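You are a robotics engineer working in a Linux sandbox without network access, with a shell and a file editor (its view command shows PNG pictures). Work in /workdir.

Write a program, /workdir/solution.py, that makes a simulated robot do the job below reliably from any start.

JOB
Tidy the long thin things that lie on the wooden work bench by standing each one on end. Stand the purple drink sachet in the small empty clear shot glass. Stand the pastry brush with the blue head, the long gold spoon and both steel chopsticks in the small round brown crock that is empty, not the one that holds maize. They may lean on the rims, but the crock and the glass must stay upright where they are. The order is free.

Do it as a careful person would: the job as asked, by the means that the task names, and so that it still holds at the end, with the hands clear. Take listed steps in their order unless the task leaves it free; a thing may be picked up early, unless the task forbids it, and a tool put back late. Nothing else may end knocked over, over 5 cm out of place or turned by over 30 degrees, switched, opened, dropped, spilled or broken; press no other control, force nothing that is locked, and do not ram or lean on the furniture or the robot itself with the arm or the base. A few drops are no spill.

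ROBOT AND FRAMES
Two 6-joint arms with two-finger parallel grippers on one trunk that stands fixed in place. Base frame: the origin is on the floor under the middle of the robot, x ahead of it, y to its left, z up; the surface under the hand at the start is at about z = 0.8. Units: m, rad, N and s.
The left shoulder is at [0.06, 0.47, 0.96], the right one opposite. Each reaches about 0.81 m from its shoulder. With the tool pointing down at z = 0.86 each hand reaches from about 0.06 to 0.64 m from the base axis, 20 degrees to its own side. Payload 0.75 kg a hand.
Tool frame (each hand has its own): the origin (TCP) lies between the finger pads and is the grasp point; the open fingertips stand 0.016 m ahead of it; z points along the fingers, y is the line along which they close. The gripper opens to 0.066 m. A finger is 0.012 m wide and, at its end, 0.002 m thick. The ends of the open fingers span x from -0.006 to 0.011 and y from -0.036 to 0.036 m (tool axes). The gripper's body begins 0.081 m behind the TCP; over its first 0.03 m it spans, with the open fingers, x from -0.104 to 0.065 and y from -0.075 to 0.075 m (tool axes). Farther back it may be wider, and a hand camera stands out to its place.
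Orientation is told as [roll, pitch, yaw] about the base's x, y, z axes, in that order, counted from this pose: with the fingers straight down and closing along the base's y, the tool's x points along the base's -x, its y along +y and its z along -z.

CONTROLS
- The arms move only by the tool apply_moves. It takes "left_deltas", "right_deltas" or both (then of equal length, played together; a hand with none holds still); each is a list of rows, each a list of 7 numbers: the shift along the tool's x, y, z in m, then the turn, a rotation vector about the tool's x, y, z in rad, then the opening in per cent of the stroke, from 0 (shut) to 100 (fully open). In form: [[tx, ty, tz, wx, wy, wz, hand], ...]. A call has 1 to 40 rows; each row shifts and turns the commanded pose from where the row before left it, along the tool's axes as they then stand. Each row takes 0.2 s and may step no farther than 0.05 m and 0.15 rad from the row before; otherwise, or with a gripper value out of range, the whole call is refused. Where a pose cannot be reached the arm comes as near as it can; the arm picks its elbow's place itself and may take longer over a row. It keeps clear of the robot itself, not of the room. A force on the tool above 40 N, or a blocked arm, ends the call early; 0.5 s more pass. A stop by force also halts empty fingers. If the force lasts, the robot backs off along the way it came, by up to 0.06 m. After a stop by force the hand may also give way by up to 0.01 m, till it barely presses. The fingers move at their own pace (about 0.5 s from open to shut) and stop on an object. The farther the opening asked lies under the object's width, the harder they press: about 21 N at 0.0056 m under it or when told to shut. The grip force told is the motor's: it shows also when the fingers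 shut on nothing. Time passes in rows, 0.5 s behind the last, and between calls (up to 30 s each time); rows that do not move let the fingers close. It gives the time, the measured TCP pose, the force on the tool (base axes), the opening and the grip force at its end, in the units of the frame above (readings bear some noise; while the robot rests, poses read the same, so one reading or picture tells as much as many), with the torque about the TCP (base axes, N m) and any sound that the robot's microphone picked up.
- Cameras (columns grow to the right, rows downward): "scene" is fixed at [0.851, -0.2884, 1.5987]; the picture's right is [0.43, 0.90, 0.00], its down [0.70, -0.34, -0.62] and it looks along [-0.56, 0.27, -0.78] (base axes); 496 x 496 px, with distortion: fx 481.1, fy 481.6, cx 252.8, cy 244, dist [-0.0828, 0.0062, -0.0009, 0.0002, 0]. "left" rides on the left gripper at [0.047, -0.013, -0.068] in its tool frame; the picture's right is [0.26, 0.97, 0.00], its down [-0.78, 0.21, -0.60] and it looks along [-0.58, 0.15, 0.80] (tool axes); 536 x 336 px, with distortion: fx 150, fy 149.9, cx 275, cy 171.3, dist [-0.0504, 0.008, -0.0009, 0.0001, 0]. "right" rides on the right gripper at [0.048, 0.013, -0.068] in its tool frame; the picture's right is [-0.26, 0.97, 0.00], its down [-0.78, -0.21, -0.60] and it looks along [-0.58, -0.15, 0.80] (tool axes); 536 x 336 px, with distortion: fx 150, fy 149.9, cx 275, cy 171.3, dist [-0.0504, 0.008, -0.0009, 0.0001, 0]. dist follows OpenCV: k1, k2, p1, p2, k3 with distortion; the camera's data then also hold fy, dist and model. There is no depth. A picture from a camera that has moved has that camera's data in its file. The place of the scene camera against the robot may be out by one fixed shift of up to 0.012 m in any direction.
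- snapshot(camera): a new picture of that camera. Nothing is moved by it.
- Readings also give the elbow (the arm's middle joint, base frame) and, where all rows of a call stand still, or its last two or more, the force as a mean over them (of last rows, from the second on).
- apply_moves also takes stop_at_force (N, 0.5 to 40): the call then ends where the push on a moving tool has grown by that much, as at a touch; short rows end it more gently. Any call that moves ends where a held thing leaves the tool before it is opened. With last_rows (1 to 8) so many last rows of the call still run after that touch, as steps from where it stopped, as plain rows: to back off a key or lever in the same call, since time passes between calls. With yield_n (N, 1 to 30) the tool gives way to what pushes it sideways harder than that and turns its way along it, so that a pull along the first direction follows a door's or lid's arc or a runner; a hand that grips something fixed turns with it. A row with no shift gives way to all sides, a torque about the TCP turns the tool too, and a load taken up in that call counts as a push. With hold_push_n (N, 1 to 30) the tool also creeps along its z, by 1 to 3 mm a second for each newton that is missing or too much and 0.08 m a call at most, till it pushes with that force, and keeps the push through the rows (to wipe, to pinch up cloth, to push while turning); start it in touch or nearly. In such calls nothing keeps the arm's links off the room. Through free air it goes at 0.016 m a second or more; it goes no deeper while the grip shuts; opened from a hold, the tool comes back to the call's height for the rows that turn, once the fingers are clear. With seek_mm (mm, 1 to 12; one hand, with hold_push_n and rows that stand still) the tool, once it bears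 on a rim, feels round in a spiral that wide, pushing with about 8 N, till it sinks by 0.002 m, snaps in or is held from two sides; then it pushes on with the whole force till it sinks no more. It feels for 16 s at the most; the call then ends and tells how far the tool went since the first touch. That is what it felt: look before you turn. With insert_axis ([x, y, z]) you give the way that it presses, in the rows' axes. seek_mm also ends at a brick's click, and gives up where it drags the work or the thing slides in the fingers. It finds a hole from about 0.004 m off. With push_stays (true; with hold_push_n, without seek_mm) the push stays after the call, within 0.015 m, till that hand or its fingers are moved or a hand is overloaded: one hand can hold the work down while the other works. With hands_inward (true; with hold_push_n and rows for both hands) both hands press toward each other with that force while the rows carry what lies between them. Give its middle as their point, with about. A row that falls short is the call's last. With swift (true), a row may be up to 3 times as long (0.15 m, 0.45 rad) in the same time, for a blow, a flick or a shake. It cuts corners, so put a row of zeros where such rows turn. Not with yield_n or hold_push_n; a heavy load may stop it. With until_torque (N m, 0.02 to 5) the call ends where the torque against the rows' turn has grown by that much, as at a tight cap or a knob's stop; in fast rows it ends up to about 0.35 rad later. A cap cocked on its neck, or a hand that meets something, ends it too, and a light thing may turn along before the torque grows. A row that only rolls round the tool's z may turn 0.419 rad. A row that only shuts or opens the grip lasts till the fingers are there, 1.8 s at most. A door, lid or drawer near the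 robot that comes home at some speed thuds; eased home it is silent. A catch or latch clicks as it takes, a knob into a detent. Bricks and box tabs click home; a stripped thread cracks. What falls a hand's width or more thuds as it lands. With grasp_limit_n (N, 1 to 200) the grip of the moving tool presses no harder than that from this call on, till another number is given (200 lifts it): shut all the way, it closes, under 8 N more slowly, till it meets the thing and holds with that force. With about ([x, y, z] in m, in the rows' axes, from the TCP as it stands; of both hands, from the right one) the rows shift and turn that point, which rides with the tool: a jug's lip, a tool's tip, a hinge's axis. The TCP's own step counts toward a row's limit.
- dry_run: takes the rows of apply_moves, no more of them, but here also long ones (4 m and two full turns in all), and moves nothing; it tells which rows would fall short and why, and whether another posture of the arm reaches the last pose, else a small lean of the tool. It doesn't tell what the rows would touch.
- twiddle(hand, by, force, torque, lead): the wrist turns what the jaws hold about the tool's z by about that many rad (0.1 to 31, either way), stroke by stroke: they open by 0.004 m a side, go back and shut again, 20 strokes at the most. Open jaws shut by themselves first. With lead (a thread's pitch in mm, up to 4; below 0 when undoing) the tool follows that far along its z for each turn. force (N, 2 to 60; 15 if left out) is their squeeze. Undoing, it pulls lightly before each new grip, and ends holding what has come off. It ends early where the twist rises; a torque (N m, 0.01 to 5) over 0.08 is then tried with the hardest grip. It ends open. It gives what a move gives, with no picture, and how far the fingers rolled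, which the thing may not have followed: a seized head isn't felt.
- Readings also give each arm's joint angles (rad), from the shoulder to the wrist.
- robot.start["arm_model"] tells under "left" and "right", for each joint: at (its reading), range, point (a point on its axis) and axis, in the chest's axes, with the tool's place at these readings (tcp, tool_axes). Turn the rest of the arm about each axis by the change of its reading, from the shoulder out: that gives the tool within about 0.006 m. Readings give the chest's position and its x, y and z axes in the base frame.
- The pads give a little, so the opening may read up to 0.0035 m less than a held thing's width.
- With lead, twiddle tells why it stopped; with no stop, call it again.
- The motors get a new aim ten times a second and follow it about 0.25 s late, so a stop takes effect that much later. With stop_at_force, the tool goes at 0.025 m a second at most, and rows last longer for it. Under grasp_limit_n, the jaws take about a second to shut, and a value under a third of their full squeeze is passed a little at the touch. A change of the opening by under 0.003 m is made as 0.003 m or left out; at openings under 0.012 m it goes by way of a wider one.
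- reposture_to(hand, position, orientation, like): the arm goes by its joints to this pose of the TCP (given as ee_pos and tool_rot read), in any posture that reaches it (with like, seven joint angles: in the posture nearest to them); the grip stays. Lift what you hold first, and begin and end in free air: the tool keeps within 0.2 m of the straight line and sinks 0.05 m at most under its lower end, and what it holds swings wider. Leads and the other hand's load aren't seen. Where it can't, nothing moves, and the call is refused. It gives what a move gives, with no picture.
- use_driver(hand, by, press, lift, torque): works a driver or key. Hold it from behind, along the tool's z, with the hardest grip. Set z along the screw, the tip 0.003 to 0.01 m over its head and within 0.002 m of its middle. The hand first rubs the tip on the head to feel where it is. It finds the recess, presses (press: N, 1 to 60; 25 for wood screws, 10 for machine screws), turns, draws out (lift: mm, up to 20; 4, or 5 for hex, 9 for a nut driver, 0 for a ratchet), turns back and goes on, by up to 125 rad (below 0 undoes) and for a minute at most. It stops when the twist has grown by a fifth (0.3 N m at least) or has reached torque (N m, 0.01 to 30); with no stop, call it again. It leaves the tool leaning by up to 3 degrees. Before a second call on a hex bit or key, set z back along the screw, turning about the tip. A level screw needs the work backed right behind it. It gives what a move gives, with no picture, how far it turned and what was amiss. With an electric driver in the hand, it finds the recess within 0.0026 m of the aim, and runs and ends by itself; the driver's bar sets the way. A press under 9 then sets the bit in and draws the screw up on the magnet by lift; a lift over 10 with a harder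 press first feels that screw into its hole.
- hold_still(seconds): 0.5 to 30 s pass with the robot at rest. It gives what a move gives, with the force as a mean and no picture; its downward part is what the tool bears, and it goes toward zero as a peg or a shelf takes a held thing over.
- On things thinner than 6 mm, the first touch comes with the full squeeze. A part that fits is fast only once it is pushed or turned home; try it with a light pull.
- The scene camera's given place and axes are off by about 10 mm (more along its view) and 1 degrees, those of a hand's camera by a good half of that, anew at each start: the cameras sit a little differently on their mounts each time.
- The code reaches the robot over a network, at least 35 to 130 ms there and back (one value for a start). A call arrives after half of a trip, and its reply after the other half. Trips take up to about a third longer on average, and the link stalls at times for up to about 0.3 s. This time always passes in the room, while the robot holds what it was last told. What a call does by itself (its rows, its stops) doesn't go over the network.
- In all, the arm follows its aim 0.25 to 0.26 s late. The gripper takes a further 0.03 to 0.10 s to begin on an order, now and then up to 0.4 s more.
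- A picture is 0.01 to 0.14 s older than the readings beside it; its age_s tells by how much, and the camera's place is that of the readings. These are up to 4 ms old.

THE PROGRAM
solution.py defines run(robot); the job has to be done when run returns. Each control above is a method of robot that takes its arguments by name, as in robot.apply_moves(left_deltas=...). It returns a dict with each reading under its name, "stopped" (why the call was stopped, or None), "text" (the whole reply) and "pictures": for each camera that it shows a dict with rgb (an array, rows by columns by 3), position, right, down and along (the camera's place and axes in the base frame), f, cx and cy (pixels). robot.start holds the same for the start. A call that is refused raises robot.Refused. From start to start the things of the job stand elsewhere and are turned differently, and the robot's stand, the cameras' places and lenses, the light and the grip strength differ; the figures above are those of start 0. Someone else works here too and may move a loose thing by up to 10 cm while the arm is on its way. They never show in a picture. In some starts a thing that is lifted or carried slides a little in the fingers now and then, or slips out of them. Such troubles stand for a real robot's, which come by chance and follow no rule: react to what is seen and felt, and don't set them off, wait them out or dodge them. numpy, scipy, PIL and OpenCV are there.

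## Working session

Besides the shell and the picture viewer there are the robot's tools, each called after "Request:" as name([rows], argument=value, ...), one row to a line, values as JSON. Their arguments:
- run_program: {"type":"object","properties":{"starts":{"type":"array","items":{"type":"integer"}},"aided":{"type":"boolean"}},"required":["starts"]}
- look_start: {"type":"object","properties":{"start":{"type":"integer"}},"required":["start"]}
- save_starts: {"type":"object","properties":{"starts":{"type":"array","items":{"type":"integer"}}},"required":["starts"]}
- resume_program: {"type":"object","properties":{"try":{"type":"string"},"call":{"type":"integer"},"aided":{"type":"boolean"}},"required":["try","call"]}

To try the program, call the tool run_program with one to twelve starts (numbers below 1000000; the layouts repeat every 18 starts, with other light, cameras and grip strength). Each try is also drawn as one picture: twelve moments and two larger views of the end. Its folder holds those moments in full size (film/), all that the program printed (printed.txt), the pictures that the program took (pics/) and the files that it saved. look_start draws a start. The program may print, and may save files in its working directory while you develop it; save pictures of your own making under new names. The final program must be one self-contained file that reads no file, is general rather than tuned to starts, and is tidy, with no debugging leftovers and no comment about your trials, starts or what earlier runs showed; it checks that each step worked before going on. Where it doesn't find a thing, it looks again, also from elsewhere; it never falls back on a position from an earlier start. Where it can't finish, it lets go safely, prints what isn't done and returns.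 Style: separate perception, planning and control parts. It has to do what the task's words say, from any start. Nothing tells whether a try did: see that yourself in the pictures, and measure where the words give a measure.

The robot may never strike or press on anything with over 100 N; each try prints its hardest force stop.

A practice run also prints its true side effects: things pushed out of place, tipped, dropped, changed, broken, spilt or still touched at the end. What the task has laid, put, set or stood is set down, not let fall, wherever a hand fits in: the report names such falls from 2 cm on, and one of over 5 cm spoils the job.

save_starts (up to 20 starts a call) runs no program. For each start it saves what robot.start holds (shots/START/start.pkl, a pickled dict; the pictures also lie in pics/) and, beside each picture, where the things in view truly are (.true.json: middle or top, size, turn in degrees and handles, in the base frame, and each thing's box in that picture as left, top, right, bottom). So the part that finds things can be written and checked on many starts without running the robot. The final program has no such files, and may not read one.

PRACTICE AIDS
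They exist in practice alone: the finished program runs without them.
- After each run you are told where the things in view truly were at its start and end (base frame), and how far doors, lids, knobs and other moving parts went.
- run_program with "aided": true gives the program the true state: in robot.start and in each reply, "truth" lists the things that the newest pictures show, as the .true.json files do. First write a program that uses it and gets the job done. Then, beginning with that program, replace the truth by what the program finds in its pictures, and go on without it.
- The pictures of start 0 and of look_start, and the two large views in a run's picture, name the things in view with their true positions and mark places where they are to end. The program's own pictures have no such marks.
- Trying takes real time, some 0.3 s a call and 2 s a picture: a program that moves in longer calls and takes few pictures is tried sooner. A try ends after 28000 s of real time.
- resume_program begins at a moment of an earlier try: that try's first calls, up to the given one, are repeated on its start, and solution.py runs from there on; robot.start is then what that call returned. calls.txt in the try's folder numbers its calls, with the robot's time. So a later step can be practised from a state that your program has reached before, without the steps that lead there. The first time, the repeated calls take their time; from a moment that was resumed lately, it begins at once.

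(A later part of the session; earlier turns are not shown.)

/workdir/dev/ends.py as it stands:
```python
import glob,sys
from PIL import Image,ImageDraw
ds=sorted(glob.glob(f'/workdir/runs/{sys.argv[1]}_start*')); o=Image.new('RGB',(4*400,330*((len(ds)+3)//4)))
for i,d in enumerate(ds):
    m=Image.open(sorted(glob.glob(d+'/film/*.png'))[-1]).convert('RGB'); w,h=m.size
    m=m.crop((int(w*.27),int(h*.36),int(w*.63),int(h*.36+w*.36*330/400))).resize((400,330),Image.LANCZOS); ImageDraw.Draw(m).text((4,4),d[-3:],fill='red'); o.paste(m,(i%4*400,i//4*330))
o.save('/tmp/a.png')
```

Request:
run_program(starts=[602,603,604,605,606,607,608,609,610,611,612,613], aided=false)

```text
start 602: the program ran to its end; ended at 421 s after 178 calls; force stops 0; side effects: none; picture: runs/034_start602/film.png
truly, at the start (base frame, m): drink sachet middle [0.518, -0.139, 0.804], turned 172.0 degrees; shot top [0.583, 0.01, 0.808], turned -8.0 degrees; pastry brush middle [0.483, -0.284, 0.806], turned 160.0 degrees; long spoon middle [0.502, 0.462, 0.802], turned 144.0 degrees; steel chopstick middle [0.488, -0.165, 0.802], turned 0.0 degrees; steel chopstick middle [0.51, 0.3, 0.802], turned -180.0 degrees; small crock middle [0.443, 0.029, 0.851], turned -128.0 degrees; small glass middle [0.584, 0.01, 0.828], turned -8.0 degrees; rice wine bowl middle [0.68, 0.192, 0.823], turned 90.0 degrees; soybean measuring cup middle [0.685, 0.32, 0.85], turned -90.0 degrees; steel cup middle [0.705, 0.06, 0.839], turned 90.0 degrees
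truly, at the end (base frame, m): drink sachet middle [0.587, 0.027, 0.867], turned 77.0 degrees; shot top [0.582, 0.011, 0.808], turned -8.0 degrees; pastry brush middle [0.454, -0.002, 0.908], turned 105.0 degrees; crock top [0.443, 0.029, 0.805], turned -128.0 degrees; long spoon middle [0.456, 0.061, 0.907], turned -114.0 degrees; steel chopstick middle [0.405, 0.022, 0.916], turned 30.0 degrees; steel chopstick middle [0.416, 0.055, 0.917], turned 125.0 degrees
Done: each thing was seen to stand in its vessel.

start 603: the program ran to its end; ended at 458 s after 198 calls; force stops 0; side effects: none; picture: runs/034_start603/film.png
truly, at the start (base frame, m): drink sachet middle [0.496, -0.239, 0.804], turned 33.0 degrees; shot top [0.63, -0.138, 0.808], turned 99.0 degrees; pastry brush middle [0.504, -0.436, 0.806], turned -148.0 degrees; long spoon middle [0.464, 0.344, 0.802], turned -174.0 degrees; steel chopstick middle [0.503, -0.323, 0.802], turned -13.0 degrees; steel chopstick middle [0.445, 0.14, 0.802], turned 20.0 degrees; small crock middle [0.489, -0.022, 0.851], turned 41.0 degrees; garlic clove middle [0.654, -0.425, 0.81], turned 90.0 degrees; small glass middle [0.63, -0.137, 0.828], turned 99.0 degrees; stone mortar middle [0.715, -0.27, 0.843], turned 90.0 degrees; side dish plate middle [0.67, -0.425, 0.81], turned 90.0 degrees; garlic clove middle [0.678, -0.425, 0.81], turned 90.0 degrees; wooden pestle middle [0.765, -0.385, 0.895], turned 90.0 degrees; rice wine bowl middle [0.68, 0.092, 0.823], turned 90.0 degrees; tea cup middle [0.725, -0.13, 0.833], turned 90.0 degrees; soybean measuring cup middle [0.685, 0.22, 0.85], turned -90.0 degrees
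truly, at the end (base frame, m): drink sachet middle [0.647, -0.139, 0.868], turned 179.0 degrees; shot top [0.631, -0.139, 0.808], turned 100.0 degrees; pastry brush middle [0.491, -0.055, 0.907], turned 93.0 degrees; crock top [0.489, -0.022, 0.805], turned 41.0 degrees; long spoon middle [0.49, 0.015, 0.908], turned -91.0 degrees; steel chopstick middle [0.522, -0.012, 0.917], turned -172.0 degrees; steel chopstick middle [0.45, -0.021, 0.916], turned -170.0 degrees
truly, parts that move: hand vacuum power button slides from 0 (shut) to 2 (open) mm: -0 at the start, -0 to -0 on the way, -0 at the end
Setback with the steel chopstick: it is no longer seen where it lay.
Done: each thing was seen to stand in its vessel.

start 604: the program ran to its end; ended at 401 s after 180 calls; force stops 0; side effects: none; picture: runs/034_start604/film.png
truly, at the start (base frame, m): drink sachet middle [0.411, -0.129, 0.804], turned -159.0 degrees; shot top [0.416, -0.019, 0.808], turned -160.0 degrees; pastry brush middle [0.375, -0.305, 0.806], turned -134.0 degrees; long spoon middle [0.471, 0.451, 0.802], turned -17.0 degrees; steel chopstick middle [0.517, -0.188, 0.802], turned 99.0 degrees; steel chopstick middle [0.459, 0.316, 0.802], turned -15.0 degrees; small crock middle [0.463, 0.147, 0.851], turned -26.0 degrees; small glass middle [0.415, -0.019, 0.828], turned -160.0 degrees; rice wine bowl middle [0.63, 0.192, 0.823], turned 90.0 degrees; soybean measuring cup middle [0.635, 0.32, 0.85], turned -90.0 degrees; steel cup middle [0.655, 0.06, 0.839], turned 90.0 degrees; tea cup middle [0.675, -0.03, 0.833], turned 90.0 degrees; fresh tofu block middle [0.763, 0.165, 0.828]; fresh tofu block middle [0.763, 0.275, 0.828]; steel tofu tray middle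 [0.763, 0.22, 0.807], turned -90.0 degrees
truly, at the end (base frame, m): drink sachet middle [0.416, -0.003, 0.868], turned 92.0 degrees; shot top [0.416, -0.019, 0.808], turned -160.0 degrees; pastry brush middle [0.435, 0.128, 0.907], turned 35.0 degrees; crock top [0.463, 0.147, 0.805], turned -26.0 degrees; long spoon middle [0.475, 0.182, 0.908], turned -111.0 degrees; steel chopstick middle [0.473, 0.11, 0.916], turned -76.0 degrees; steel chopstick middle [0.44, 0.174, 0.917], turned -69.0 degrees
truly, parts that move: hand vacuum power button slides from 0 (shut) to 2 (open) mm: -0 at the start, -0 to -0 on the way, -0 at the end
Done: each thing was seen to stand in its vessel.

start 605: the program ran to its end; ended at 427 s after 197 calls; force stops 0; side effects: none; picture: runs/034_start605/film.png
truly, at the start (base frame, m): drink sachet middle [0.506, -0.207, 0.804], turned -173.0 degrees; shot top [0.569, -0.027, 0.808], turned -162.0 degrees; pastry brush middle [0.353, -0.413, 0.806], turned -57.0 degrees; long spoon middle [0.393, 0.387, 0.802], turned -178.0 degrees; steel chopstick middle [0.45, -0.28, 0.802], turned -180.0 degrees; steel chopstick middle [0.526, 0.312, 0.802], turned 89.0 degrees; small crock middle [0.449, 0.062, 0.851], turned 173.0 degrees; small glass middle [0.568, -0.027, 0.828], turned -162.0 degrees; stone mortar middle [0.665, -0.27, 0.843], turned 90.0 degrees; tea cup middle [0.675, -0.13, 0.833], turned 90.0 degrees; steel cup middle [0.655, -0.04, 0.839], turned 90.0 degrees; garlic clove middle [0.604, -0.425, 0.81], turned 90.0 degrees; side dish plate middle [0.62, -0.425, 0.81], turned 90.0 degrees; garlic clove middle [0.628, -0.425, 0.81], turned 90.0 degrees; wooden pestle middle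 [0.715, -0.385, 0.895], turned 90.0 degrees; rice wine bowl middle [0.63, 0.092, 0.823], turned 90.0 degrees
truly, at the end (base frame, m): drink sachet middle [0.575, -0.011, 0.867], turned 70.0 degrees; shot top [0.569, -0.027, 0.808], turned -161.0 degrees; pastry brush middle [0.476, 0.081, 0.907], turned -149.0 degrees; crock top [0.449, 0.062, 0.805], turned 172.0 degrees; long spoon middle [0.412, 0.064, 0.908], turned -1.0 degrees; steel chopstick middle [0.452, 0.026, 0.917], turned -104.0 degrees; steel chopstick middle [0.435, 0.096, 0.916], turned 105.0 degrees; garlic clove middle [0.604, -0.425, 0.81], turned 90.0 degrees; side dish plate middle [0.62, -0.425, 0.81], turned 90.0 degrees; garlic clove middle [0.628, -0.425, 0.81], turned 90.0 degrees; hand vacuum middle [0.536, 0.75, 0.821], turned -180.0 degrees
truly, parts that move: hand vacuum power button slides from 0 (shut) to 2 (open) mm: -0 at the start, -0 to -0 on the way, -0 at the end
Setback with the pastry brush: it is no longer seen where it lay.
Done: each thing was seen to stand in its vessel.

start 606: the program ran to its end; ended at 445 s after 194 calls; force stops 0; side effects: none; picture: runs/034_start606/film.png
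truly, at the start (base frame, m): drink sachet middle [0.362, -0.177, 0.804], turned -141.0 degrees; shot top [0.542, -0.181, 0.808], turned 99.0 degrees; pastry brush middle [0.474, -0.362, 0.806], turned -129.0 degrees; long spoon middle [0.438, 0.361, 0.802], turned -35.0 degrees; steel chopstick middle [0.45, -0.23, 0.802], turned -180.0 degrees; steel chopstick middle [0.46, 0.25, 0.802], turned -180.0 degrees; small crock middle [0.422, 0.025, 0.851], turned 55.0 degrees; small glass middle [0.542, -0.18, 0.828], turned 99.0 degrees; rice wine bowl middle [0.63, 0.142, 0.823], turned 90.0 degrees; soybean measuring cup middle [0.635, 0.27, 0.85], turned -90.0 degrees; steel cup middle [0.655, 0.01, 0.839], turned 90.0 degrees; stone mortar middle [0.665, -0.22, 0.843], turned 90.0 degrees
truly, at the end (base frame, m): drink sachet middle [0.556, -0.19, 0.867], turned 143.0 degrees; shot top [0.542, -0.181, 0.808], turned 99.0 degrees; pastry brush middle [0.42, -0.008, 0.908], turned 89.0 degrees; crock top [0.422, 0.025, 0.805], turned 55.0 degrees; long spoon middle [0.433, 0.058, 0.909], turned -102.0 degrees; steel chopstick middle [0.456, 0.024, 0.917], turned -6.0 degrees; steel chopstick middle [0.391, 0.04, 0.898], turned 159.0 degrees; garlic clove middle [0.604, -0.375, 0.81], turned 90.0 degrees
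truly, parts that move: hand vacuum power button slides from 0 (shut) to 2 (open) mm: -0 at the start, -0 to -0 on the way, -0 at the end
Done: each thing was seen to stand in its vessel.

start 607: the program ran to its end; ended at 854 s after 398 calls; force stops 7, the hardest at 40 N; side effects: none; picture: runs/034_start607/film.png
truly, at the start (base frame, m): drink sachet middle [0.48, -0.13, 0.804], turned -180.0 degrees; shot top [0.453, -0.066, 0.808], turned -152.0 degrees; pastry brush middle [0.449, -0.368, 0.806], turned -43.0 degrees; long spoon middle [0.391, 0.444, 0.802], turned 7.0 degrees; steel chopstick middle [0.438, -0.182, 0.802], turned -7.0 degrees; steel chopstick middle [0.396, 0.23, 0.802], turned -136.0 degrees; small crock middle [0.53, 0.05, 0.851], turned 90.0 degrees; small glass middle [0.452, -0.067, 0.828], turned -152.0 degrees; rice wine bowl middle [0.63, 0.192, 0.823], turned 90.0 degrees; steel cup middle [0.655, 0.06, 0.839], turned 90.0 degrees; soybean measuring cup middle [0.635, 0.32, 0.85], turned -90.0 degrees
truly, at the end (base frame, m): drink sachet middle [0.456, -0.05, 0.867], turned 79.0 degrees; shot top [0.453, -0.066, 0.808], turned -152.0 degrees; pastry brush middle [0.52, 0.018, 0.907], turned 70.0 degrees; crock top [0.53, 0.05, 0.805], turned 90.0 degrees; long spoon middle [0.522, 0.085, 0.906], turned -99.0 degrees; steel chopstick middle [0.556, 0.025, 0.9], turned 112.0 degrees; steel chopstick middle [0.492, 0.05, 0.917], turned -14.0 degrees
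truly, parts that move: hand vacuum power button slides from 0 (shut) to 2 (open) mm: -0 at the start, -0 to -0 on the way, -0 at the end
Setback with the pastry brush: it is no longer seen where it lay.
Setback with the steel chopstick: a move was stopped (stopped in row 4 (right hand): the force on the tool passed its limit at 40 N (the readings are from after the stop); the commanded pose is now the measured one).
Setback with the steel chopstick: a move was stopped (stopped in row 4 (right hand): the force on the tool passed its limit at 40 N (the readings are from after the stop); the commanded pose is now the measured one).
Setback with the steel chopstick: a move was stopped (stopped in row 3 (right hand): the force on the tool passed its limit at 40 N (the readings are from after the stop); the commanded pose is now the measured one).
Setback with the steel chopstick: a move was stopped (stopped in row 4 (right hand): the force on the tool passed its limit at 40 N (the readings are from after the stop); the commanded pose is now the measured one).
Done: each thing was seen to stand in its vessel.

start 608: the program ran to its end; ended at 463 s after 203 calls; force stops 0; side effects: none; picture: runs/034_start608/film.png
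truly, at the start (base frame, m): drink sachet middle [0.466, -0.197, 0.804], turned -55.0 degrees; shot top [0.578, -0.108, 0.808], turned -170.0 degrees; pastry brush middle [0.401, -0.421, 0.806], turned 39.0 degrees; long spoon middle [0.5, 0.359, 0.802], turned -9.0 degrees; steel chopstick middle [0.45, -0.28, 0.802], turned -180.0 degrees; steel chopstick middle [0.46, 0.117, 0.802], turned -44.0 degrees; small crock middle [0.453, -0.044, 0.851], turned -13.0 degrees; rice wine bowl middle [0.63, 0.092, 0.823], turned 90.0 degrees; soybean measuring cup middle [0.635, 0.22, 0.85], turned -90.0 degrees; small glass middle [0.577, -0.108, 0.828], turned -170.0 degrees; steel cup middle [0.655, -0.04, 0.839], turned 90.0 degrees; stone mortar middle [0.665, -0.27, 0.843], turned 90.0 degrees; tea cup middle [0.675, -0.13, 0.833], turned 90.0 degrees
truly, at the end (base frame, m): drink sachet middle [0.585, -0.093, 0.867], turned 69.0 degrees; shot top [0.578, -0.108, 0.808], turned -170.0 degrees; pastry brush middle [0.485, -0.035, 0.907], turned -166.0 degrees; crock top [0.453, -0.044, 0.805], turned -13.0 degrees; long spoon middle [0.418, -0.035, 0.909], turned -19.0 degrees; steel chopstick middle [0.448, -0.078, 0.898], turned -86.0 degrees; steel chopstick middle [0.459, -0.006, 0.916], turned -83.0 degrees; garlic clove middle [0.604, -0.425, 0.81], turned 90.0 degrees; side dish plate middle [0.62, -0.425, 0.81], turned 90.0 degrees; hand vacuum middle [0.536, 0.75, 0.821], turned 180.0 degrees; garlic clove middle [0.628, -0.425, 0.81], turned 90.0 degrees
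truly, parts that move: hand vacuum power button slides from 0 (shut) to 2 (open) mm: -0 at the start, -0 to -0 on the way, -0 at the end
Setback with the drink sachet: it is no longer seen where it lay.
Done: each thing was seen to stand in its vessel.

start 609: the program ran to its end; ended at 439 s after 193 calls; force stops 0; side effects: none; picture: runs/034_start609/film.png
truly, at the start (base frame, m): drink sachet middle [0.48, -0.18, 0.804], turned -180.0 degrees; shot top [0.488, -0.128, 0.808], turned -5.0 degrees; pastry brush middle [0.447, -0.419, 0.806], turned 45.0 degrees; long spoon middle [0.455, 0.421, 0.802], turned 91.0 degrees; steel chopstick middle [0.466, -0.281, 0.802], turned -180.0 degrees; steel chopstick middle [0.424, 0.209, 0.802], turned -25.0 degrees; small glass middle [0.489, -0.128, 0.828], turned -5.0 degrees; small crock middle [0.464, -0.007, 0.851], turned -92.0 degrees; garlic clove middle [0.604, -0.375, 0.81], turned 90.0 degrees; stone mortar middle [0.665, -0.22, 0.843], turned 90.0 degrees; side dish plate middle [0.62, -0.375, 0.81], turned 90.0 degrees; garlic clove middle [0.628, -0.375, 0.81], turned 90.0 degrees; wooden pestle middle [0.715, -0.335, 0.895], turned 90.0 degrees; tea cup middle [0.675, -0.08, 0.833], turned 90.0 degrees; rice wine bowl middle [0.63, 0.142, 0.823], turned 90.0 degrees; steel cup middle [0.655, 0.01, 0.839], turned 90.0 degrees
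truly, at the end (base frame, m): drink sachet middle [0.488, -0.112, 0.868], turned 92.0 degrees; pastry brush middle [0.497, 0.001, 0.906], turned -162.0 degrees; crock top [0.464, -0.007, 0.805], turned -92.0 degrees; long spoon middle [0.427, -0.007, 0.908], turned 3.0 degrees; steel chopstick middle [0.46, -0.045, 0.917], turned -106.0 degrees; steel chopstick middle [0.463, 0.033, 0.915], turned -84.0 degrees; hand vacuum power button middle [0.456, 0.8, 0.897], slid to -0.0 (shut 0.0, open 0.002); garlic clove middle [0.604, -0.375, 0.81], turned 90.0 degrees; side dish plate middle [0.62, -0.375, 0.81], turned 90.0 degrees
truly, parts that move: hand vacuum power button slides from 0 (shut) to 2 (open) mm: -0 at the start, -0 to -0 on the way, -0 at the end
Setback with the long spoon: it is no longer seen where it lay.
Done: each thing was seen to stand in its vessel.

start 610: the program ran to its end; ended at 392 s after 179 calls; force stops 0; side effects: none; picture: runs/034_start610/film.png
truly, at the start (base frame, m): drink sachet middle [0.448, -0.181, 0.804], turned 126.0 degrees; shot top [0.536, -0.167, 0.808], turned 166.0 degrees; pastry brush middle [0.472, -0.387, 0.806], turned -51.0 degrees; long spoon middle [0.399, 0.324, 0.802], turned -74.0 degrees; steel chopstick middle [0.364, -0.225, 0.802], turned 86.0 degrees; steel chopstick middle [0.46, 0.2, 0.802], turned -180.0 degrees; small crock middle [0.45, -0.008, 0.851], turned 128.0 degrees; small glass middle [0.535, -0.167, 0.828], turned 166.0 degrees; rice wine bowl middle [0.63, 0.092, 0.823], turned 90.0 degrees; soybean measuring cup middle [0.635, 0.22, 0.85], turned -90.0 degrees; steel cup middle [0.655, -0.04, 0.839], turned 90.0 degrees; stone mortar middle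 [0.665, -0.27, 0.843], turned 90.0 degrees; garlic clove middle [0.604, -0.425, 0.81], turned 90.0 degrees; side dish plate middle [0.62, -0.425, 0.81], turned 90.0 degrees; garlic clove middle [0.628, -0.425, 0.81], turned 90.0 degrees; tea cup middle [0.675, -0.13, 0.833], turned 90.0 degrees
truly, at the end (base frame, m): drink sachet middle [0.554, -0.171, 0.867], turned 160.0 degrees; shot top [0.538, -0.166, 0.808], turned 168.0 degrees; pastry brush middle [0.482, 0.001, 0.908], turned -166.0 degrees; crock top [0.451, -0.008, 0.805], turned 129.0 degrees; long spoon middle [0.422, 0.008, 0.899], turned -36.0 degrees; steel chopstick middle [0.459, -0.042, 0.917], turned -73.0 degrees; steel chopstick middle [0.458, 0.028, 0.917], turned 81.0 degrees; garlic clove middle [0.604, -0.425, 0.81], turned 90.0 degrees; hand vacuum middle [0.536, 0.75, 0.821], turned -180.0 degrees; side dish plate middle [0.62, -0.425, 0.81], turned 90.0 degrees; garlic clove middle [0.628, -0.425, 0.81], turned 90.0 degrees
truly, parts that move: hand vacuum power button slides from 0 (shut) to 2 (open) mm: -0 at the start, -0 to -0 on the way, -0 at the end
Done: each thing was seen to stand in its vessel.

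start 611: the program ran to its end; ended at 468 s after 214 calls; force stops 0; side effects: none; picture: runs/034_start611/film.png
truly, at the start (base frame, m): drink sachet middle [0.48, -0.18, 0.804], turned -180.0 degrees; shot top [0.516, -0.109, 0.808], turned 59.0 degrees; pastry brush middle [0.39, -0.357, 0.806], turned 67.0 degrees; long spoon middle [0.393, 0.345, 0.802], turned -27.0 degrees; steel chopstick middle [0.467, -0.226, 0.802], turned 172.0 degrees; steel chopstick middle [0.421, 0.13, 0.802], turned 2.0 degrees; small crock middle [0.477, 0.013, 0.851], turned -14.0 degrees; small glass middle [0.517, -0.108, 0.828], turned 59.0 degrees; rice wine bowl middle [0.63, 0.142, 0.823], turned 90.0 degrees; steel cup middle [0.655, 0.01, 0.839], turned 90.0 degrees; soybean measuring cup middle [0.635, 0.27, 0.85], turned -90.0 degrees; stone mortar middle [0.665, -0.22, 0.843], turned 90.0 degrees; tea cup middle [0.675, -0.08, 0.833], turned 90.0 degrees; garlic clove middle [0.604, -0.375, 0.81], turned 90.0 degrees; side dish plate middle [0.62, -0.375, 0.81], turned 90.0 degrees; garlic clove middle [0.628, -0.375, 0.81], turned 90.0 degrees
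truly, at the end (base frame, m): drink sachet middle [0.519, -0.092, 0.867], turned 78.0 degrees; shot top [0.516, -0.109, 0.808], turned 59.0 degrees; pastry brush middle [0.508, 0.026, 0.907], turned -164.0 degrees; crock top [0.477, 0.013, 0.805], turned -14.0 degrees; long spoon middle [0.441, 0.022, 0.908], turned -17.0 degrees; steel chopstick middle [0.471, -0.023, 0.916], turned -114.0 degrees; steel chopstick middle [0.473, 0.046, 0.898], turned -80.0 degrees; garlic clove middle [0.604, -0.375, 0.81], turned 90.0 degrees
truly, parts that move: hand vacuum power button slides from 0 (shut) to 2 (open) mm: -0 at the start, -0 to -0 on the way, -0 at the end
Setback with the drink sachet: a move was stopped (stopped in row 6 (right hand): the held thing left the tool; the commanded pose is now the measured one).
Setback with the long spoon: it is no longer seen where it lay.
Done: each thing was seen to stand in its vessel.

start 612: the program ran to its end; ended at 397 s after 175 calls; force stops 0; side effects: none; picture: runs/034_start612/film.png
truly, at the start (base frame, m): drink sachet middle [0.514, -0.194, 0.804], turned 4.0 degrees; shot top [0.53, -0.099, 0.808], turned -3.0 degrees; pastry brush middle [0.376, -0.348, 0.806], turned -54.0 degrees; long spoon middle [0.434, 0.209, 0.802], turned 5.0 degrees; steel chopstick middle [0.456, -0.228, 0.802], turned 3.0 degrees; steel chopstick middle [0.402, 0.147, 0.802], turned -8.0 degrees; small crock middle [0.415, -0.089, 0.851], turned -8.0 degrees; small glass middle [0.531, -0.099, 0.828], turned -3.0 degrees; garlic clove middle [0.604, -0.375, 0.81], turned 90.0 degrees; side dish plate middle [0.62, -0.375, 0.81], turned 90.0 degrees; garlic clove middle [0.628, -0.375, 0.81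], turned 90.0 degrees; rice wine bowl middle [0.63, 0.142, 0.823], turned 90.0 degrees; steel cup middle [0.655, 0.01, 0.839], turned 90.0 degrees; stone mortar middle [0.665, -0.22, 0.843], turned 90.0 degrees; wooden pestle middle [0.715, -0.335, 0.895], turned 90.0 degrees; tea cup middle [0.675, -0.08, 0.833], turned 90.0 degrees
truly, at the end (base frame, m): drink sachet middle [0.536, -0.083, 0.867], turned -113.0 degrees; shot top [0.53, -0.099, 0.808], turned -3.0 degrees; pastry brush middle [0.448, -0.084, 0.907], turned -165.0 degrees; crock top [0.415, -0.089, 0.805], turned -9.0 degrees; long spoon middle [0.384, -0.073, 0.908], turned -26.0 degrees; steel chopstick middle [0.415, -0.126, 0.917], turned 103.0 degrees; steel chopstick middle [0.419, -0.05, 0.916], turned -91.0 degrees; hand vacuum power button middle [0.456, 0.8, 0.897], slid to -0.0 (shut 0.0, open 0.002); garlic clove middle [0.604, -0.375, 0.81], turned 90.0 degrees
truly, parts that move: hand vacuum power button slides from 0 (shut) to 2 (open) mm: -0 at the start, -0 to -0 on the way, -0 at the end
Done: each thing was seen to stand in its vessel.

start 613: the program ran to its end; ended at 423 s after 193 calls; force stops 0; side effects: none; picture: runs/034_start613/film.png
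truly, at the start (base frame, m): drink sachet middle [0.444, -0.189, 0.804], turned -162.0 degrees; pastry brush middle [0.356, -0.374, 0.806], turned 127.0 degrees; long spoon middle [0.408, 0.353, 0.802], turned 46.0 degrees; steel chopstick middle [0.45, -0.23, 0.802], turned -180.0 degrees; steel chopstick middle [0.44, 0.143, 0.802], turned 58.0 degrees; small crock middle [0.429, -0.072, 0.851], turned 169.0 degrees; small glass middle [0.573, -0.008, 0.828], turned -144.0 degrees; rice wine bowl middle [0.63, 0.142, 0.823], turned 90.0 degrees; soybean measuring cup middle [0.635, 0.27, 0.85], turned -90.0 degrees; steel cup middle [0.655, 0.01, 0.839], turned 90.0 degrees; tea cup middle [0.675, -0.08, 0.833], turned 90.0 degrees; stone mortar middle [0.665, -0.22, 0.843], turned 90.0 degrees
truly, at the end (base frame, m): drink sachet middle [0.575, 0.01, 0.867], turned 85.0 degrees; shot top [0.574, -0.007, 0.808], turned -145.0 degrees; pastry brush middle [0.462, -0.071, 0.907], turned -179.0 degrees; crock top [0.429, -0.072, 0.805], turned 169.0 degrees; long spoon middle [0.406, -0.043, 0.906], turned -50.0 degrees; steel chopstick middle [0.429, -0.109, 0.917], turned -87.0 degrees; steel chopstick middle [0.446, -0.041, 0.916], turned -123.0 degrees; garlic clove middle [0.604, -0.375, 0.81], turned 90.0 degrees
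truly, parts that move: hand vacuum power button slides from 0 (shut) to 2 (open) mm: -0 at the start, -0 to -0 on the way, -0 at the end
Setback with the pastry brush: it is no longer seen where it lay.
Done: each thing was seen to stand in its vessel.
```

```bash
cd /workdir && python dev/ends.py 034; cat runs/034_start607/printed.txt; grep -n -i "stop" runs/034_start607/calls.txt | head -30; ls runs/034_start607 runs/034_start607/film; ls runs/034_start607/pics | wc -l
```

```text
Setback with the pastry brush: it is no longer seen where it lay.
Setback with the steel chopstick: a move was stopped (stopped in row 4 (right hand): the force on the tool passed its limit at 40 N (the readings are from after the stop); the commanded pose is now the measured one).
Setback with the steel chopstick: a move was stopped (stopped in row 4 (right hand): the force on the tool passed its limit at 40 N (the readings are from after the stop); the commanded pose is now the measured one).
Setback with the steel chopstick: a move was stopped (stopped in row 3 (right hand): the force on the tool passed its limit at 40 N (the readings are from after the stop); the commanded pose is now the measured one).
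Setback with the steel chopstick: a move was stopped (stopped in row 4 (right hand): the force on the tool passed its limit at 40 N (the readings are from after the stop); the commanded pose is now the measured one).
Done: each thing was seen to stand in its vessel.
runs/034_start607:
calls.txt
film
film.png
pics
printed.txt
solution.py

runs/034_start607/film:
00_0s.png
01_29s.png
02_60s.png
03_115s.png
04_157s.png
05_204s.png
06_268s.png
07_335s.png
08_423s.png
09_529s.png
10_700s.png
11_854s.png
214
```

View /tmp/a.png

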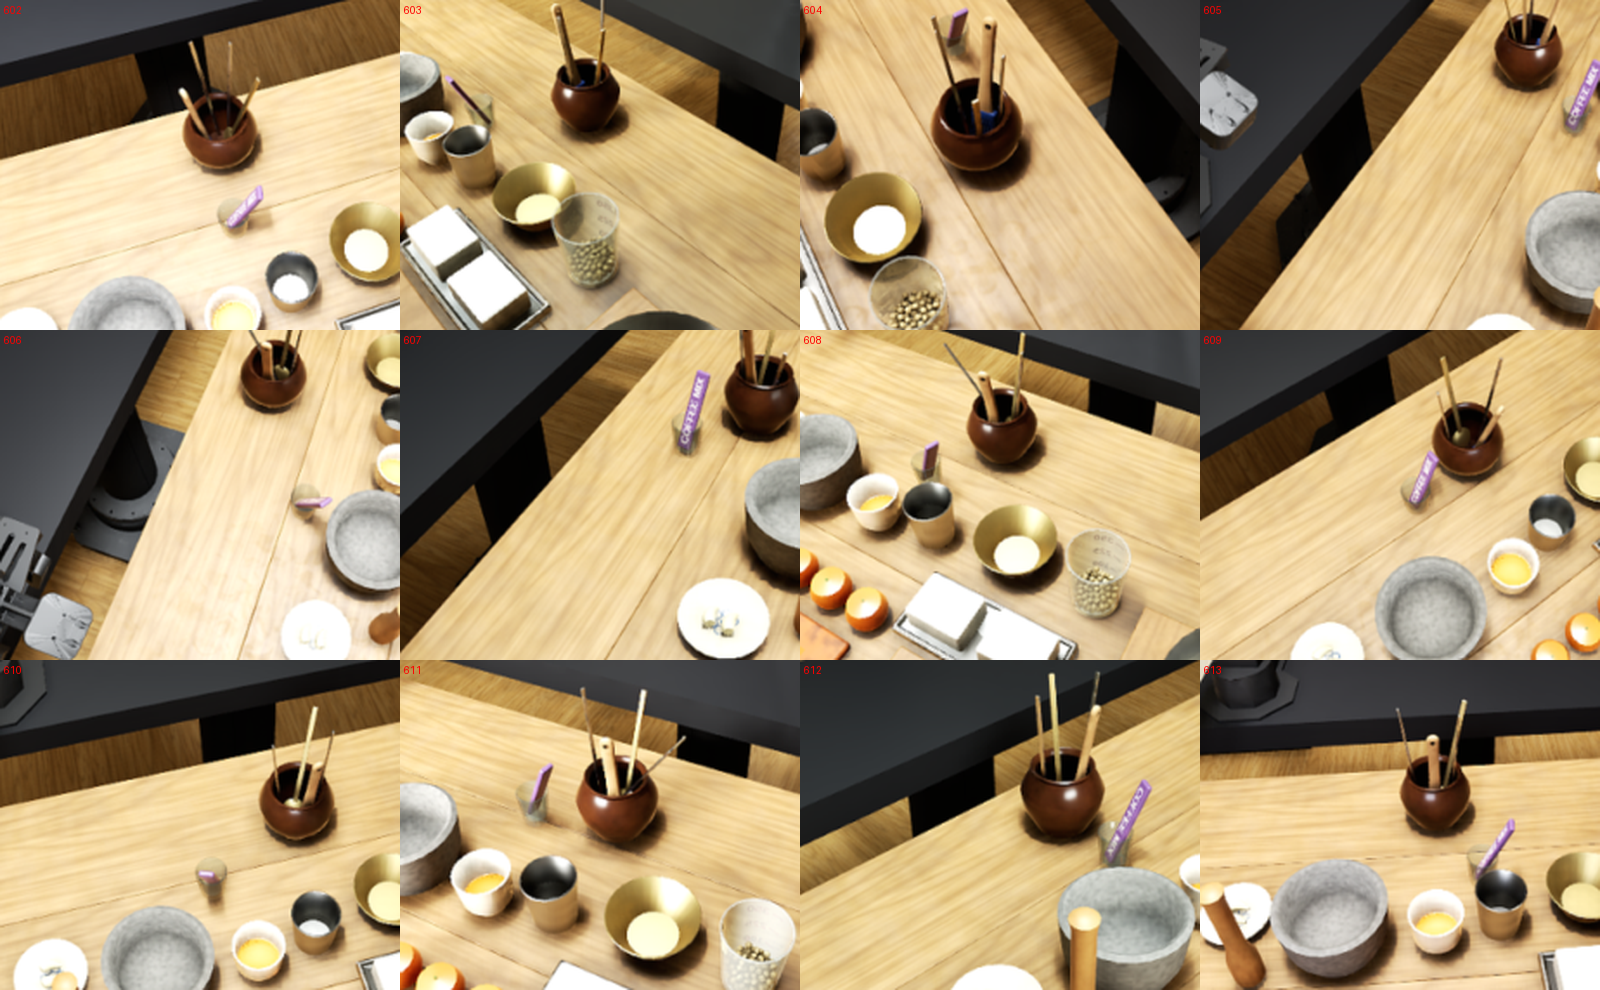

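View /workdir/runs/034_start607/film.png

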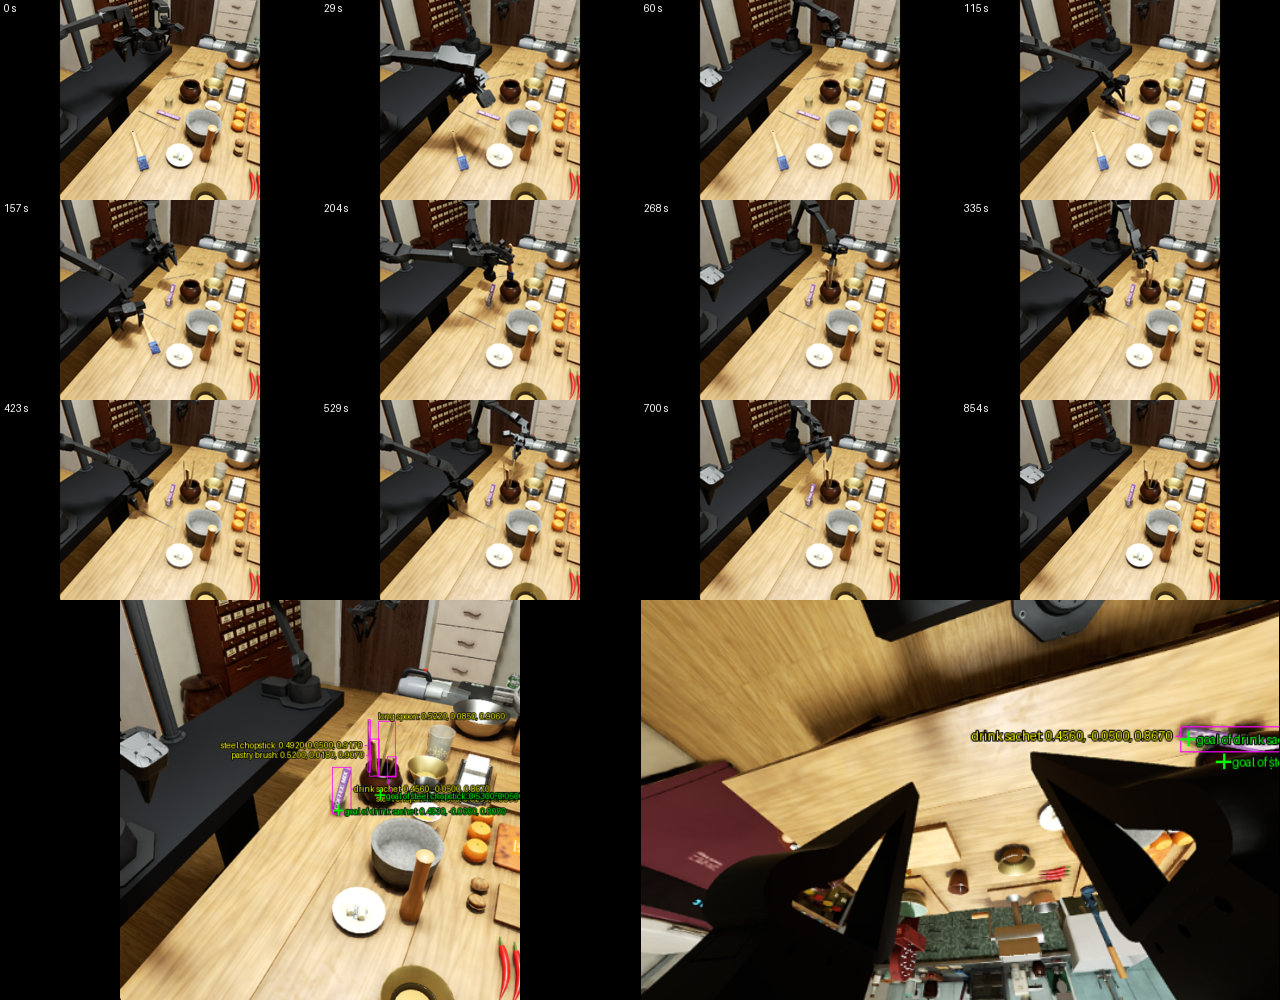

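```bash
cd /workdir && sed -n 130,400p runs/034_start607/calls.txt | cut -c1-150 | grep -v snapshot | head -200
```

```text
131 282.8 s apply_moves
132 283.9 s apply_moves
133 284.9 s apply_moves
134 285.9 s apply_moves
135 286.7 s apply_moves
136 288.7 s apply_moves
138 290.5 s apply_moves
139 297.7 s apply_moves
141 299.7 s apply_moves
142 301.7 s apply_moves
143 303.0 s apply_moves
144 304.0 s apply_moves
145 304.8 s apply_moves
147 306.3 s apply_moves
148 308.6 s apply_moves
150 316.6 s apply_moves
151 322.2 s apply_moves
152 327.9 s apply_moves
154 329.3 s apply_moves
155 330.5 s apply_moves
156 331.5 s apply_moves
157 332.2 s apply_moves
158 334.9 s apply_moves
160 336.7 s apply_moves
161 345.9 s apply_moves
162 346.9 s apply_moves
163 348.0 s apply_moves
164 349.0 s apply_moves
166 350.6 s apply_moves
168 352.0 s apply_moves
169 353.2 s apply_moves
170 354.0 s reposture_to
171 355.1 s apply_moves
172 356.3 s apply_moves
173 357.0 s reposture_to
174 362.6 s apply_moves
175 371.5 s apply_moves
176 372.8 s apply_moves
177 373.8 s apply_moves
178 374.9 s apply_moves
179 375.9 s apply_moves
180 376.8 s apply_moves
181 377.6 s apply_moves
182 378.3 s apply_moves
183 379.7 s apply_moves
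184 381.5 s apply_moves
185 384.6 s apply_moves
186 388.4 s apply_moves
188 391.6 s apply_moves
190 397.8 s apply_moves
192 402.3 s apply_moves
193 405.3 s apply_moves
195 406.9 s apply_moves
197 411.2 s apply_moves
199 422.5 s apply_moves
200 426.0 s apply_moves
202 427.5 s apply_moves
203 428.7 s apply_moves
204 429.7 s apply_moves
205 430.4 s apply_moves
206 432.4 s apply_moves
208 434.2 s apply_moves
209 443.2 s apply_moves
210 444.2 s apply_moves
212 445.9 s apply_moves
213 447.0 s apply_moves
214 447.8 s reposture_to
215 448.9 s apply_moves
216 450.1 s apply_moves
217 450.9 s reposture_to
218 454.2 s apply_moves
219 455.8 s apply_moves
220 457.1 s reposture_to
221 465.6 s apply_moves
222 471.0 s apply_moves
223 472.3 s apply_moves
224 473.3 s apply_moves
225 474.4 s apply_moves
226 475.4 s apply_moves
227 476.2 s apply_moves
228 477.5 s apply_moves
229 479.3 s apply_moves
230 482.4 s apply_moves
231 483.8 s reposture_to
232 487.5 s apply_moves
234 492.8 s apply_moves
236 499.0 s apply_moves
238 503.4 s apply_moves
239 506.4 s apply_moves
241 508.1 s apply_moves
243 512.4 s apply_moves
245 523.5 s apply_moves
246 529.1 s apply_moves
248 530.6 s apply_moves
249 531.7 s apply_moves
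250 532.7 s apply_moves
251 534.2 s apply_moves
252 534.9 s apply_moves
253 536.9 s apply_moves
255 538.7 s apply_moves
256 547.7 s apply_moves
257 548.9 s apply_moves
258 549.9 s apply_moves
260 551.3 s apply_moves
261 552.4 s apply_moves
262 553.2 s reposture_to
263 554.4 s apply_moves
264 555.5 s apply_moves
265 556.3 s reposture_to
266 561.8 s apply_moves
267 563.3 s apply_moves
268 564.6 s reposture_to
269 565.6 s apply_moves
270 566.8 s apply_moves
271 568.0 s reposture_to
272 576.2 s apply_moves
273 577.5 s apply_moves
274 578.5 s apply_moves
275 579.6 s apply_moves
276 580.6 s apply_moves
277 581.6 s apply_moves
278 582.3 s apply_moves
279 583.7 s apply_moves
280 585.4 s apply_moves
281 588.6 s apply_moves
282 589.6 s reposture_to
283 593.1 s apply_moves
285 596.5 s apply_moves
287 602.3 s apply_moves
289 607.6 s apply_moves
290 610.6 s apply_moves
292 612.2 s apply_moves
294 616.5 s apply_moves
296 627.5 s apply_moves
297 630.8 s apply_moves
299 632.3 s apply_moves
300 633.4 s apply_moves
301 634.4 s apply_moves
302 635.9 s apply_moves
303 636.6 s apply_moves
304 638.8 s apply_moves
306 640.6 s apply_moves
307 649.6 s apply_moves
308 651.1 s apply_moves
309 652.1 s apply_moves
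310 653.0 s apply_moves
312 654.6 s apply_moves
313 655.7 s apply_moves
314 656.5 s reposture_to
315 657.6 s apply_moves
316 658.8 s apply_moves
317 659.6 s reposture_to
318 662.8 s apply_moves
319 671.9 s apply_moves
320 672.6 s apply_moves
321 674.0 s apply_moves
322 675.1 s apply_moves
323 676.1 s apply_moves
324 677.0 s apply_moves
325 677.8 s apply_moves
326 679.1 s apply_moves
327 680.9 s apply_moves
328 684.1 s apply_moves
329 688.1 s apply_moves
331 690.9 s apply_moves
333 694.2 s apply_moves
335 697.2 s apply_moves
337 700.0 s apply_moves
339 702.4 s apply_moves
341 721.0 s apply_moves
343 725.6 s apply_moves
345 727.8 s apply_moves
347 738.8 s apply_moves
348 741.6 s apply_moves
350 743.2 s apply_moves
352 747.3 s apply_moves
354 752.7 s apply_moves
356 754.8 s apply_moves
358 758.4 s apply_moves
360 768.9 s apply_moves
361 771.9 s apply_moves
363 773.3 s apply_moves
364 774.4 s apply_moves
365 775.4 s apply_moves
366 776.3 s apply_moves
367 777.2 s apply_moves
368 778.0 s apply_moves
369 780.9 s apply_moves
371 782.7 s apply_moves
372 791.5 s apply_moves
373 792.5 s apply_moves
374 793.4 s apply_moves
376 795.4 s apply_moves
377 797.5 s apply_moves
378 799.5 s apply_moves
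379 800.2 s apply_moves
381 801.8 s apply_moves
382 804.5 s apply_moves
384 810.1 s apply_moves
385 812.1 s apply_moves
```

```bash
cd /workdir && cat src/p6_ctl.py
```

```text
# ----------------------------------------------------------------------------------------------------------------
# Control
# ----------------------------------------------------------------------------------------------------------------

class Setback(Exception):
    """A step did not work."""


class Stop(Setback):
    """The robot ended a move early."""


class Link:
    """Makes the calls that move the arms. It keeps the last readings, and the hands whose commanded poses are known."""

    def __init__(self, robot):
        self.robot, self.readings, self.in_step = robot, robot.start, set()

    def move(self, control, **arguments):
        try:
            self.readings = control(**arguments)
        except self.robot.Refused as refusal:
            raise Setback(f"a move was refused ({refusal})") from refusal
        reason = self.readings["stopped"] or ("out of reach" in self.readings["text"] and "out of reach")
        if reason:
            self.in_step.clear()
            raise Stop(f"a move was stopped ({reason})")


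class Arm:
    """Moves one arm through true postures. It leads each joint by what friction and weight hold it back."""

    FRICTION = np.array([0.003, 0.016, 0.008, 0.003, 0.0035, 0.0033])
    SAG = np.array([0.0, 0.04, 0.025, 0.035, 0.025, 0.0])
    LEARNING = np.array([0.12, 0.25, 0.2, 0.08, 0.1, 0.05])
    FEELING = (0.012, 0.001, -0.002, -0.004, -0.006)

    def __init__(self, link, hand, model, calibration):
        self.link, self.robot, self.hand, self.model, self.calibration = link, link.robot, hand, model, calibration
        self.friction, self.bias, self.way = self.FRICTION.copy(), np.zeros(6), np.zeros(6)
        self.opening, self.held = STROKE, None
        self.command = self.read()

    def read(self):
        return self.model.posture(self.link.readings[self.hand + "_joint angles"])

    @property
    def posture(self):
        return self.read() + self.calibration.offsets(self.hand)

    @property
    def pose(self):
        return self.model.pose(self.posture)

    @property
    def gap(self):
        return self.link.readings[self.hand + "_opening"]

    def lead(self, q, way):
        points, axes = self.model.joint_axes(q)
        levers = (np.cross(self.model.pose(q)[0][..., None, :] - points, UP) * axes).sum(-1)
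        return self.SAG * levers + self.bias + self.friction * way

    def regain_step(self):
        """Sets the commanded pose anew, for rows count from it and a stop leaves it unknown."""
        self.way = np.zeros(6)
        self.command = self.read() + self.lead(self.read(), self.way)
        tcp, tool = self.model.pose(self.command)
        with suppress(Setback):
            self.link.move(self.robot.reposture_to, hand=self.hand, position=tcp.tolist(),
                           orientation=Rotation.from_matrix(tool @ TOOL_DOWN).as_euler("xyz").tolist(),
                           like=self.model.readings(self.command).tolist())
            self.link.in_step.add(self.hand)

    def send(self, commands, **options):
        """Plays commanded postures, one to a row."""
        for first in range(0, len(commands), 40):
            part = np.vstack([self.command, commands[first:first + 40]])
            tcp, tool = self.model.pose(part)
            back = np.swapaxes(tool[:-1], -1, -2)
            rows = np.c_[apply(back, np.diff(tcp, axis=0)), turn_vector(back @ tool[1:]),
                         np.full(len(back), 100 * min(self.opening / STROKE, 1.0))]
            self.link.move(self.robot.apply_moves, **{self.hand + "_deltas": rows.tolist()}, **options)
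            self.command = part[-1]

    def paced(self, path, speed):
        """The time in rows at which each posture of a path is due, at this speed in m/s."""
        tcp, tool = self.model.pose(path)
        turns = np.linalg.norm(turn_vector(np.swapaxes(tool[:-1], -1, -2) @ tool[1:]), axis=-1)
        steps = np.maximum(np.linalg.norm(np.diff(tcp, axis=0), axis=-1),
                           np.maximum(0.3 * turns, 0.25 * np.abs(np.diff(path, axis=0)).max(-1)))
        return np.r_[0.0, np.cumsum(steps / (0.2 * speed) + 1e-9)]

    def follow(self, path, speed, free=True, **options):
        """Goes through a path of postures with a soft start and end. In free air it learns from what it misses by."""
        if self.hand not in self.link.in_step:
            self.regain_step()
        due = self.paced(path, speed)
        ramp = np.minimum(np.arange(1, np.ceil(due[-1]) + 2), 2)
        pace = np.cumsum(np.minimum(ramp, ramp[::-1]))
        aims = np.stack([np.interp(pace / pace[-1] * due[-1], due, angles) for angles in path.T], -1)
        commands = [self.command]
        for last, aim in zip(np.vstack([path[:1], aims]), aims):
            self.way = np.clip(self.way + (aim - last) / 0.0008, -1.0, 1.0)
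            command = aim - self.calibration.offsets(self.hand) + self.lead(aim, self.way)
            count = int(self.paced(np.array([commands[-1], command]), 0.21)[-1]) + 1
            commands += list(np.linspace(commands[-1], command, count + 1)[1:])
        self.send(np.array(commands[1:]), **options)
        if free:
            miss = self.LEARNING * np.clip(path[-1] - self.posture, -0.01, 0.01) * (np.abs(self.way) == 1)
            self.bias = np.clip(self.bias + miss, -0.025, 0.025)
            self.friction = np.clip(self.friction + miss * self.way, 0.0, 2 * self.FRICTION)

    def glide(self, tcp, tool, speed, start=None, **options):
        """Goes to a pose along a straight line, from where it is or from where it was last aimed."""
        here, axes = (self.pose[0] if start is None else start), self.pose[1] if start is None else tool
        shares = np.linspace(0, 1, 16)[:, None]
        path = self.model.solve(here + shares * (tcp - here), axes @ turn(shares * turn_vector(axes.T @ tool)))
        path[:, [3, 5]] = np.unwrap(np.vstack([self.posture, path])[:, [3, 5]], axis=0)[1:]
        if not np.isfinite(path).all():
            raise Setback(f"the {self.hand} arm can't reach along its way")
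        self.follow(path, speed, **options)

    def settle(self, tcp, tool, speed, tolerance, point=np.zeros(3)):
        """Brings the hand to a pose, till a point that rides with it is within the tolerance of its place.

        Tells whether it got near, which it doesn't where something holds it up.
        """
        for tries in range(5):
            here, axes = self.pose
            miss = np.linalg.norm((here + axes @ point - tcp - tool @ point) * [1.0, 1.0, 0.5])
            near = miss < 0.008
            if miss < tolerance * (1 + 0.15 * tries) or tries >= (4 if near else 2):
                return near
            self.glide(tcp, tool, speed)

    def feel_down(self, tcp, tool, heights):
        """Steps down from the first of these heights over a pose. Under the pose, it stops once it is held up."""
        for last, height in zip(heights, heights[1:]):
            self.glide(tcp + height * UP, tool, 0.03, start=tcp + last * UP, free=False)
            if height < 0 and self.pose[0][2] > tcp[2] + height + 0.0018:
                break

    def ease(self):
        """Takes the push off whatever the hand rests on, unless that lifts the hand."""
        pressing, way, height = self.command, self.way, self.pose[0][2]
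        self.way = -0.25 * way
        self.send(np.array([self.read() + self.lead(self.read(), self.way)]))
        if self.pose[0][2] > height + 0.001:
            self.way = way
            self.send(np.array([pressing]))

    def grip(self, opening, **options):
        self.opening = opening
        self.send(np.array([self.command] * 3), **options)

    def look(self):
        data = self.robot.snapshot(camera=self.hand)["pictures"][self.hand]
        return self.calibration.correct(Picture(data, self.hand, self.read()))


class Rig:
    """Both arms, with their calibration and the planner that keeps them clear."""

    SURVEY = ((0.40, -0.35, 1.03, 30, 30, -140), (0.40, 0.02, 1.01, 40, 40, -100), (0.48, 0.015, 1.01, -10, 50, 180),
              (0.38, -0.25, 1.01, 20, 30, 140), (0.44, -0.34, 1.00, 0, 30, 80), (0.49, -0.50, 1.00, 10, 10, -40),
              (0.45, -0.26, 1.01, 10, 20, -20), (0.425, 0.045, 1.03, 40, 30, -30), (0.44, -0.40, 1.01, -10, 30, -160),
              (0.475, -0.175, 1.02, 30, -10, -120))
    REST = (0.30, -0.50, 1.10, 0, 0, 0)

    def __init__(self, robot):
        start = robot.start
        chest = np.array(start["chest position"]), np.array(start["chest axes"])
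        models = {hand: ArmModel(start["arm_model"][hand], *chest) for hand in HANDS}
        mounts = {}
        for hand in HANDS:
            camera = Picture(start["pictures"][hand], hand, None)
            tool = Rotation.from_euler("xyz", start[hand + "_tool_rot"]).as_matrix() @ TOOL_DOWN
            mounts[hand] = (camera.place - start[hand + "_ee_pos"]) @ tool, tool.T @ camera.axes
        self.calibration, link = Calibration(models, mounts), Link(robot)
        self.arms = {hand: Arm(link, hand, models[hand], self.calibration) for hand in HANDS}
        self.world = World(Clutter(np.full((len(Clutter.X), len(Clutter.Y)), 0.93)))
        self.planner = Planner(models, self.world)

    def other(self, arm):
        return self.arms[HANDS[1 - HANDS.index(arm.hand)]]

    def balls(self, arm):
        return self.planner.balls(arm.hand, arm.posture, STROKE)

    def mirrored(self, arm, pose):
        """The posture for a pose (place, and angles in degrees) that is given for the right hand."""
        x, y, z, roll, pitch, yaw = pose
        flip = -SIDE[arm.hand]
        tool = Rotation.from_euler("xyz", [flip * roll, pitch, flip * yaw], degrees=True).as_matrix() @ TOOL_DOWN
        return arm.model.solve(np.array([x, flip * y, z]), tool)

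    def travel(self, arm, goal):
        """Goes to a posture by a free way. Friction alone can read as a push, so after a stop it tries more slowly."""
        other = self.balls(self.other(arm))
        for speed in (0.1 if arm.held else 0.19, 0.06):
            path = self.planner.route(arm.hand, arm.posture, goal, max(arm.opening, arm.gap), other, arm.held)
            if path is None:
                raise Setback(f"no free way for the {arm.hand} arm")
            try:
                return arm.follow(path, speed)
            except Stop as stop:
                if "force" not in str(stop) or speed == 0.06:
                    raise

    def rest(self, arm):
        goal = self.mirrored(arm, self.REST)
        if np.abs(goal - arm.posture).max() > 0.1:
            self.travel(arm, goal)

    def survey(self):
        """Pictures of the whole bench from both hands."""
        pictures = []
        for arm in self.arms.values():
            self.rest(self.other(arm))
            arm.opening = STROKE
            for pose in self.SURVEY:
                with suppress(Setback):
                    self.travel(arm, self.mirrored(arm, pose))
                pictures.append(arm.look())
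        self.rest(arm)
        return pictures

    def calibrate(self, pictures):
        """Calibrates from a survey's pictures. Tells whether enough matched points bear the result out."""
        agreeing = self.calibration.fit(pictures)
        self.viewfinders = {hand: Viewfinder(self.planner, hand, self.calibration.mount(hand),
                                             next(p for p in pictures if p.hand == hand)) for hand in HANDS}
        return agreeing >= 300

    def post(self, arm, points, facing, reach, busy, taken):
        """Takes the arm to where its camera sees these points, clear of the busy balls and away from places taken."""
        taken = list(taken)
        for _ in range(3):
            goal = self.viewfinders[arm.hand].choose(points, facing, reach, arm.posture, busy, taken)
            if goal is None:
                break
            taken.append(goal.place)
            arm.opening = STROKE
            with suppress(Setback):
                return self.travel(arm, goal.posture)
        raise Setback(f"no good place for the {arm.hand} camera")

    def inspect(self, points, count, taken):
        """Pictures of these points from above, from new places, without what stands in the vessels."""
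        arm, pictures = self.arms["right" if points[:, 1].mean() < 0 else "left"], []
        self.rest(self.other(arm))
        for _ in range(count):
            self.post(arm, points, UP, 0.29, self.balls(self.other(arm)), [p.place for p in [*taken, *pictures]])
            pictures.append(arm.look())
            for rod in self.world.standing:
                pictures[-1].blank(rod.at(rod.kind.marks), 0.018)
        return pictures
```

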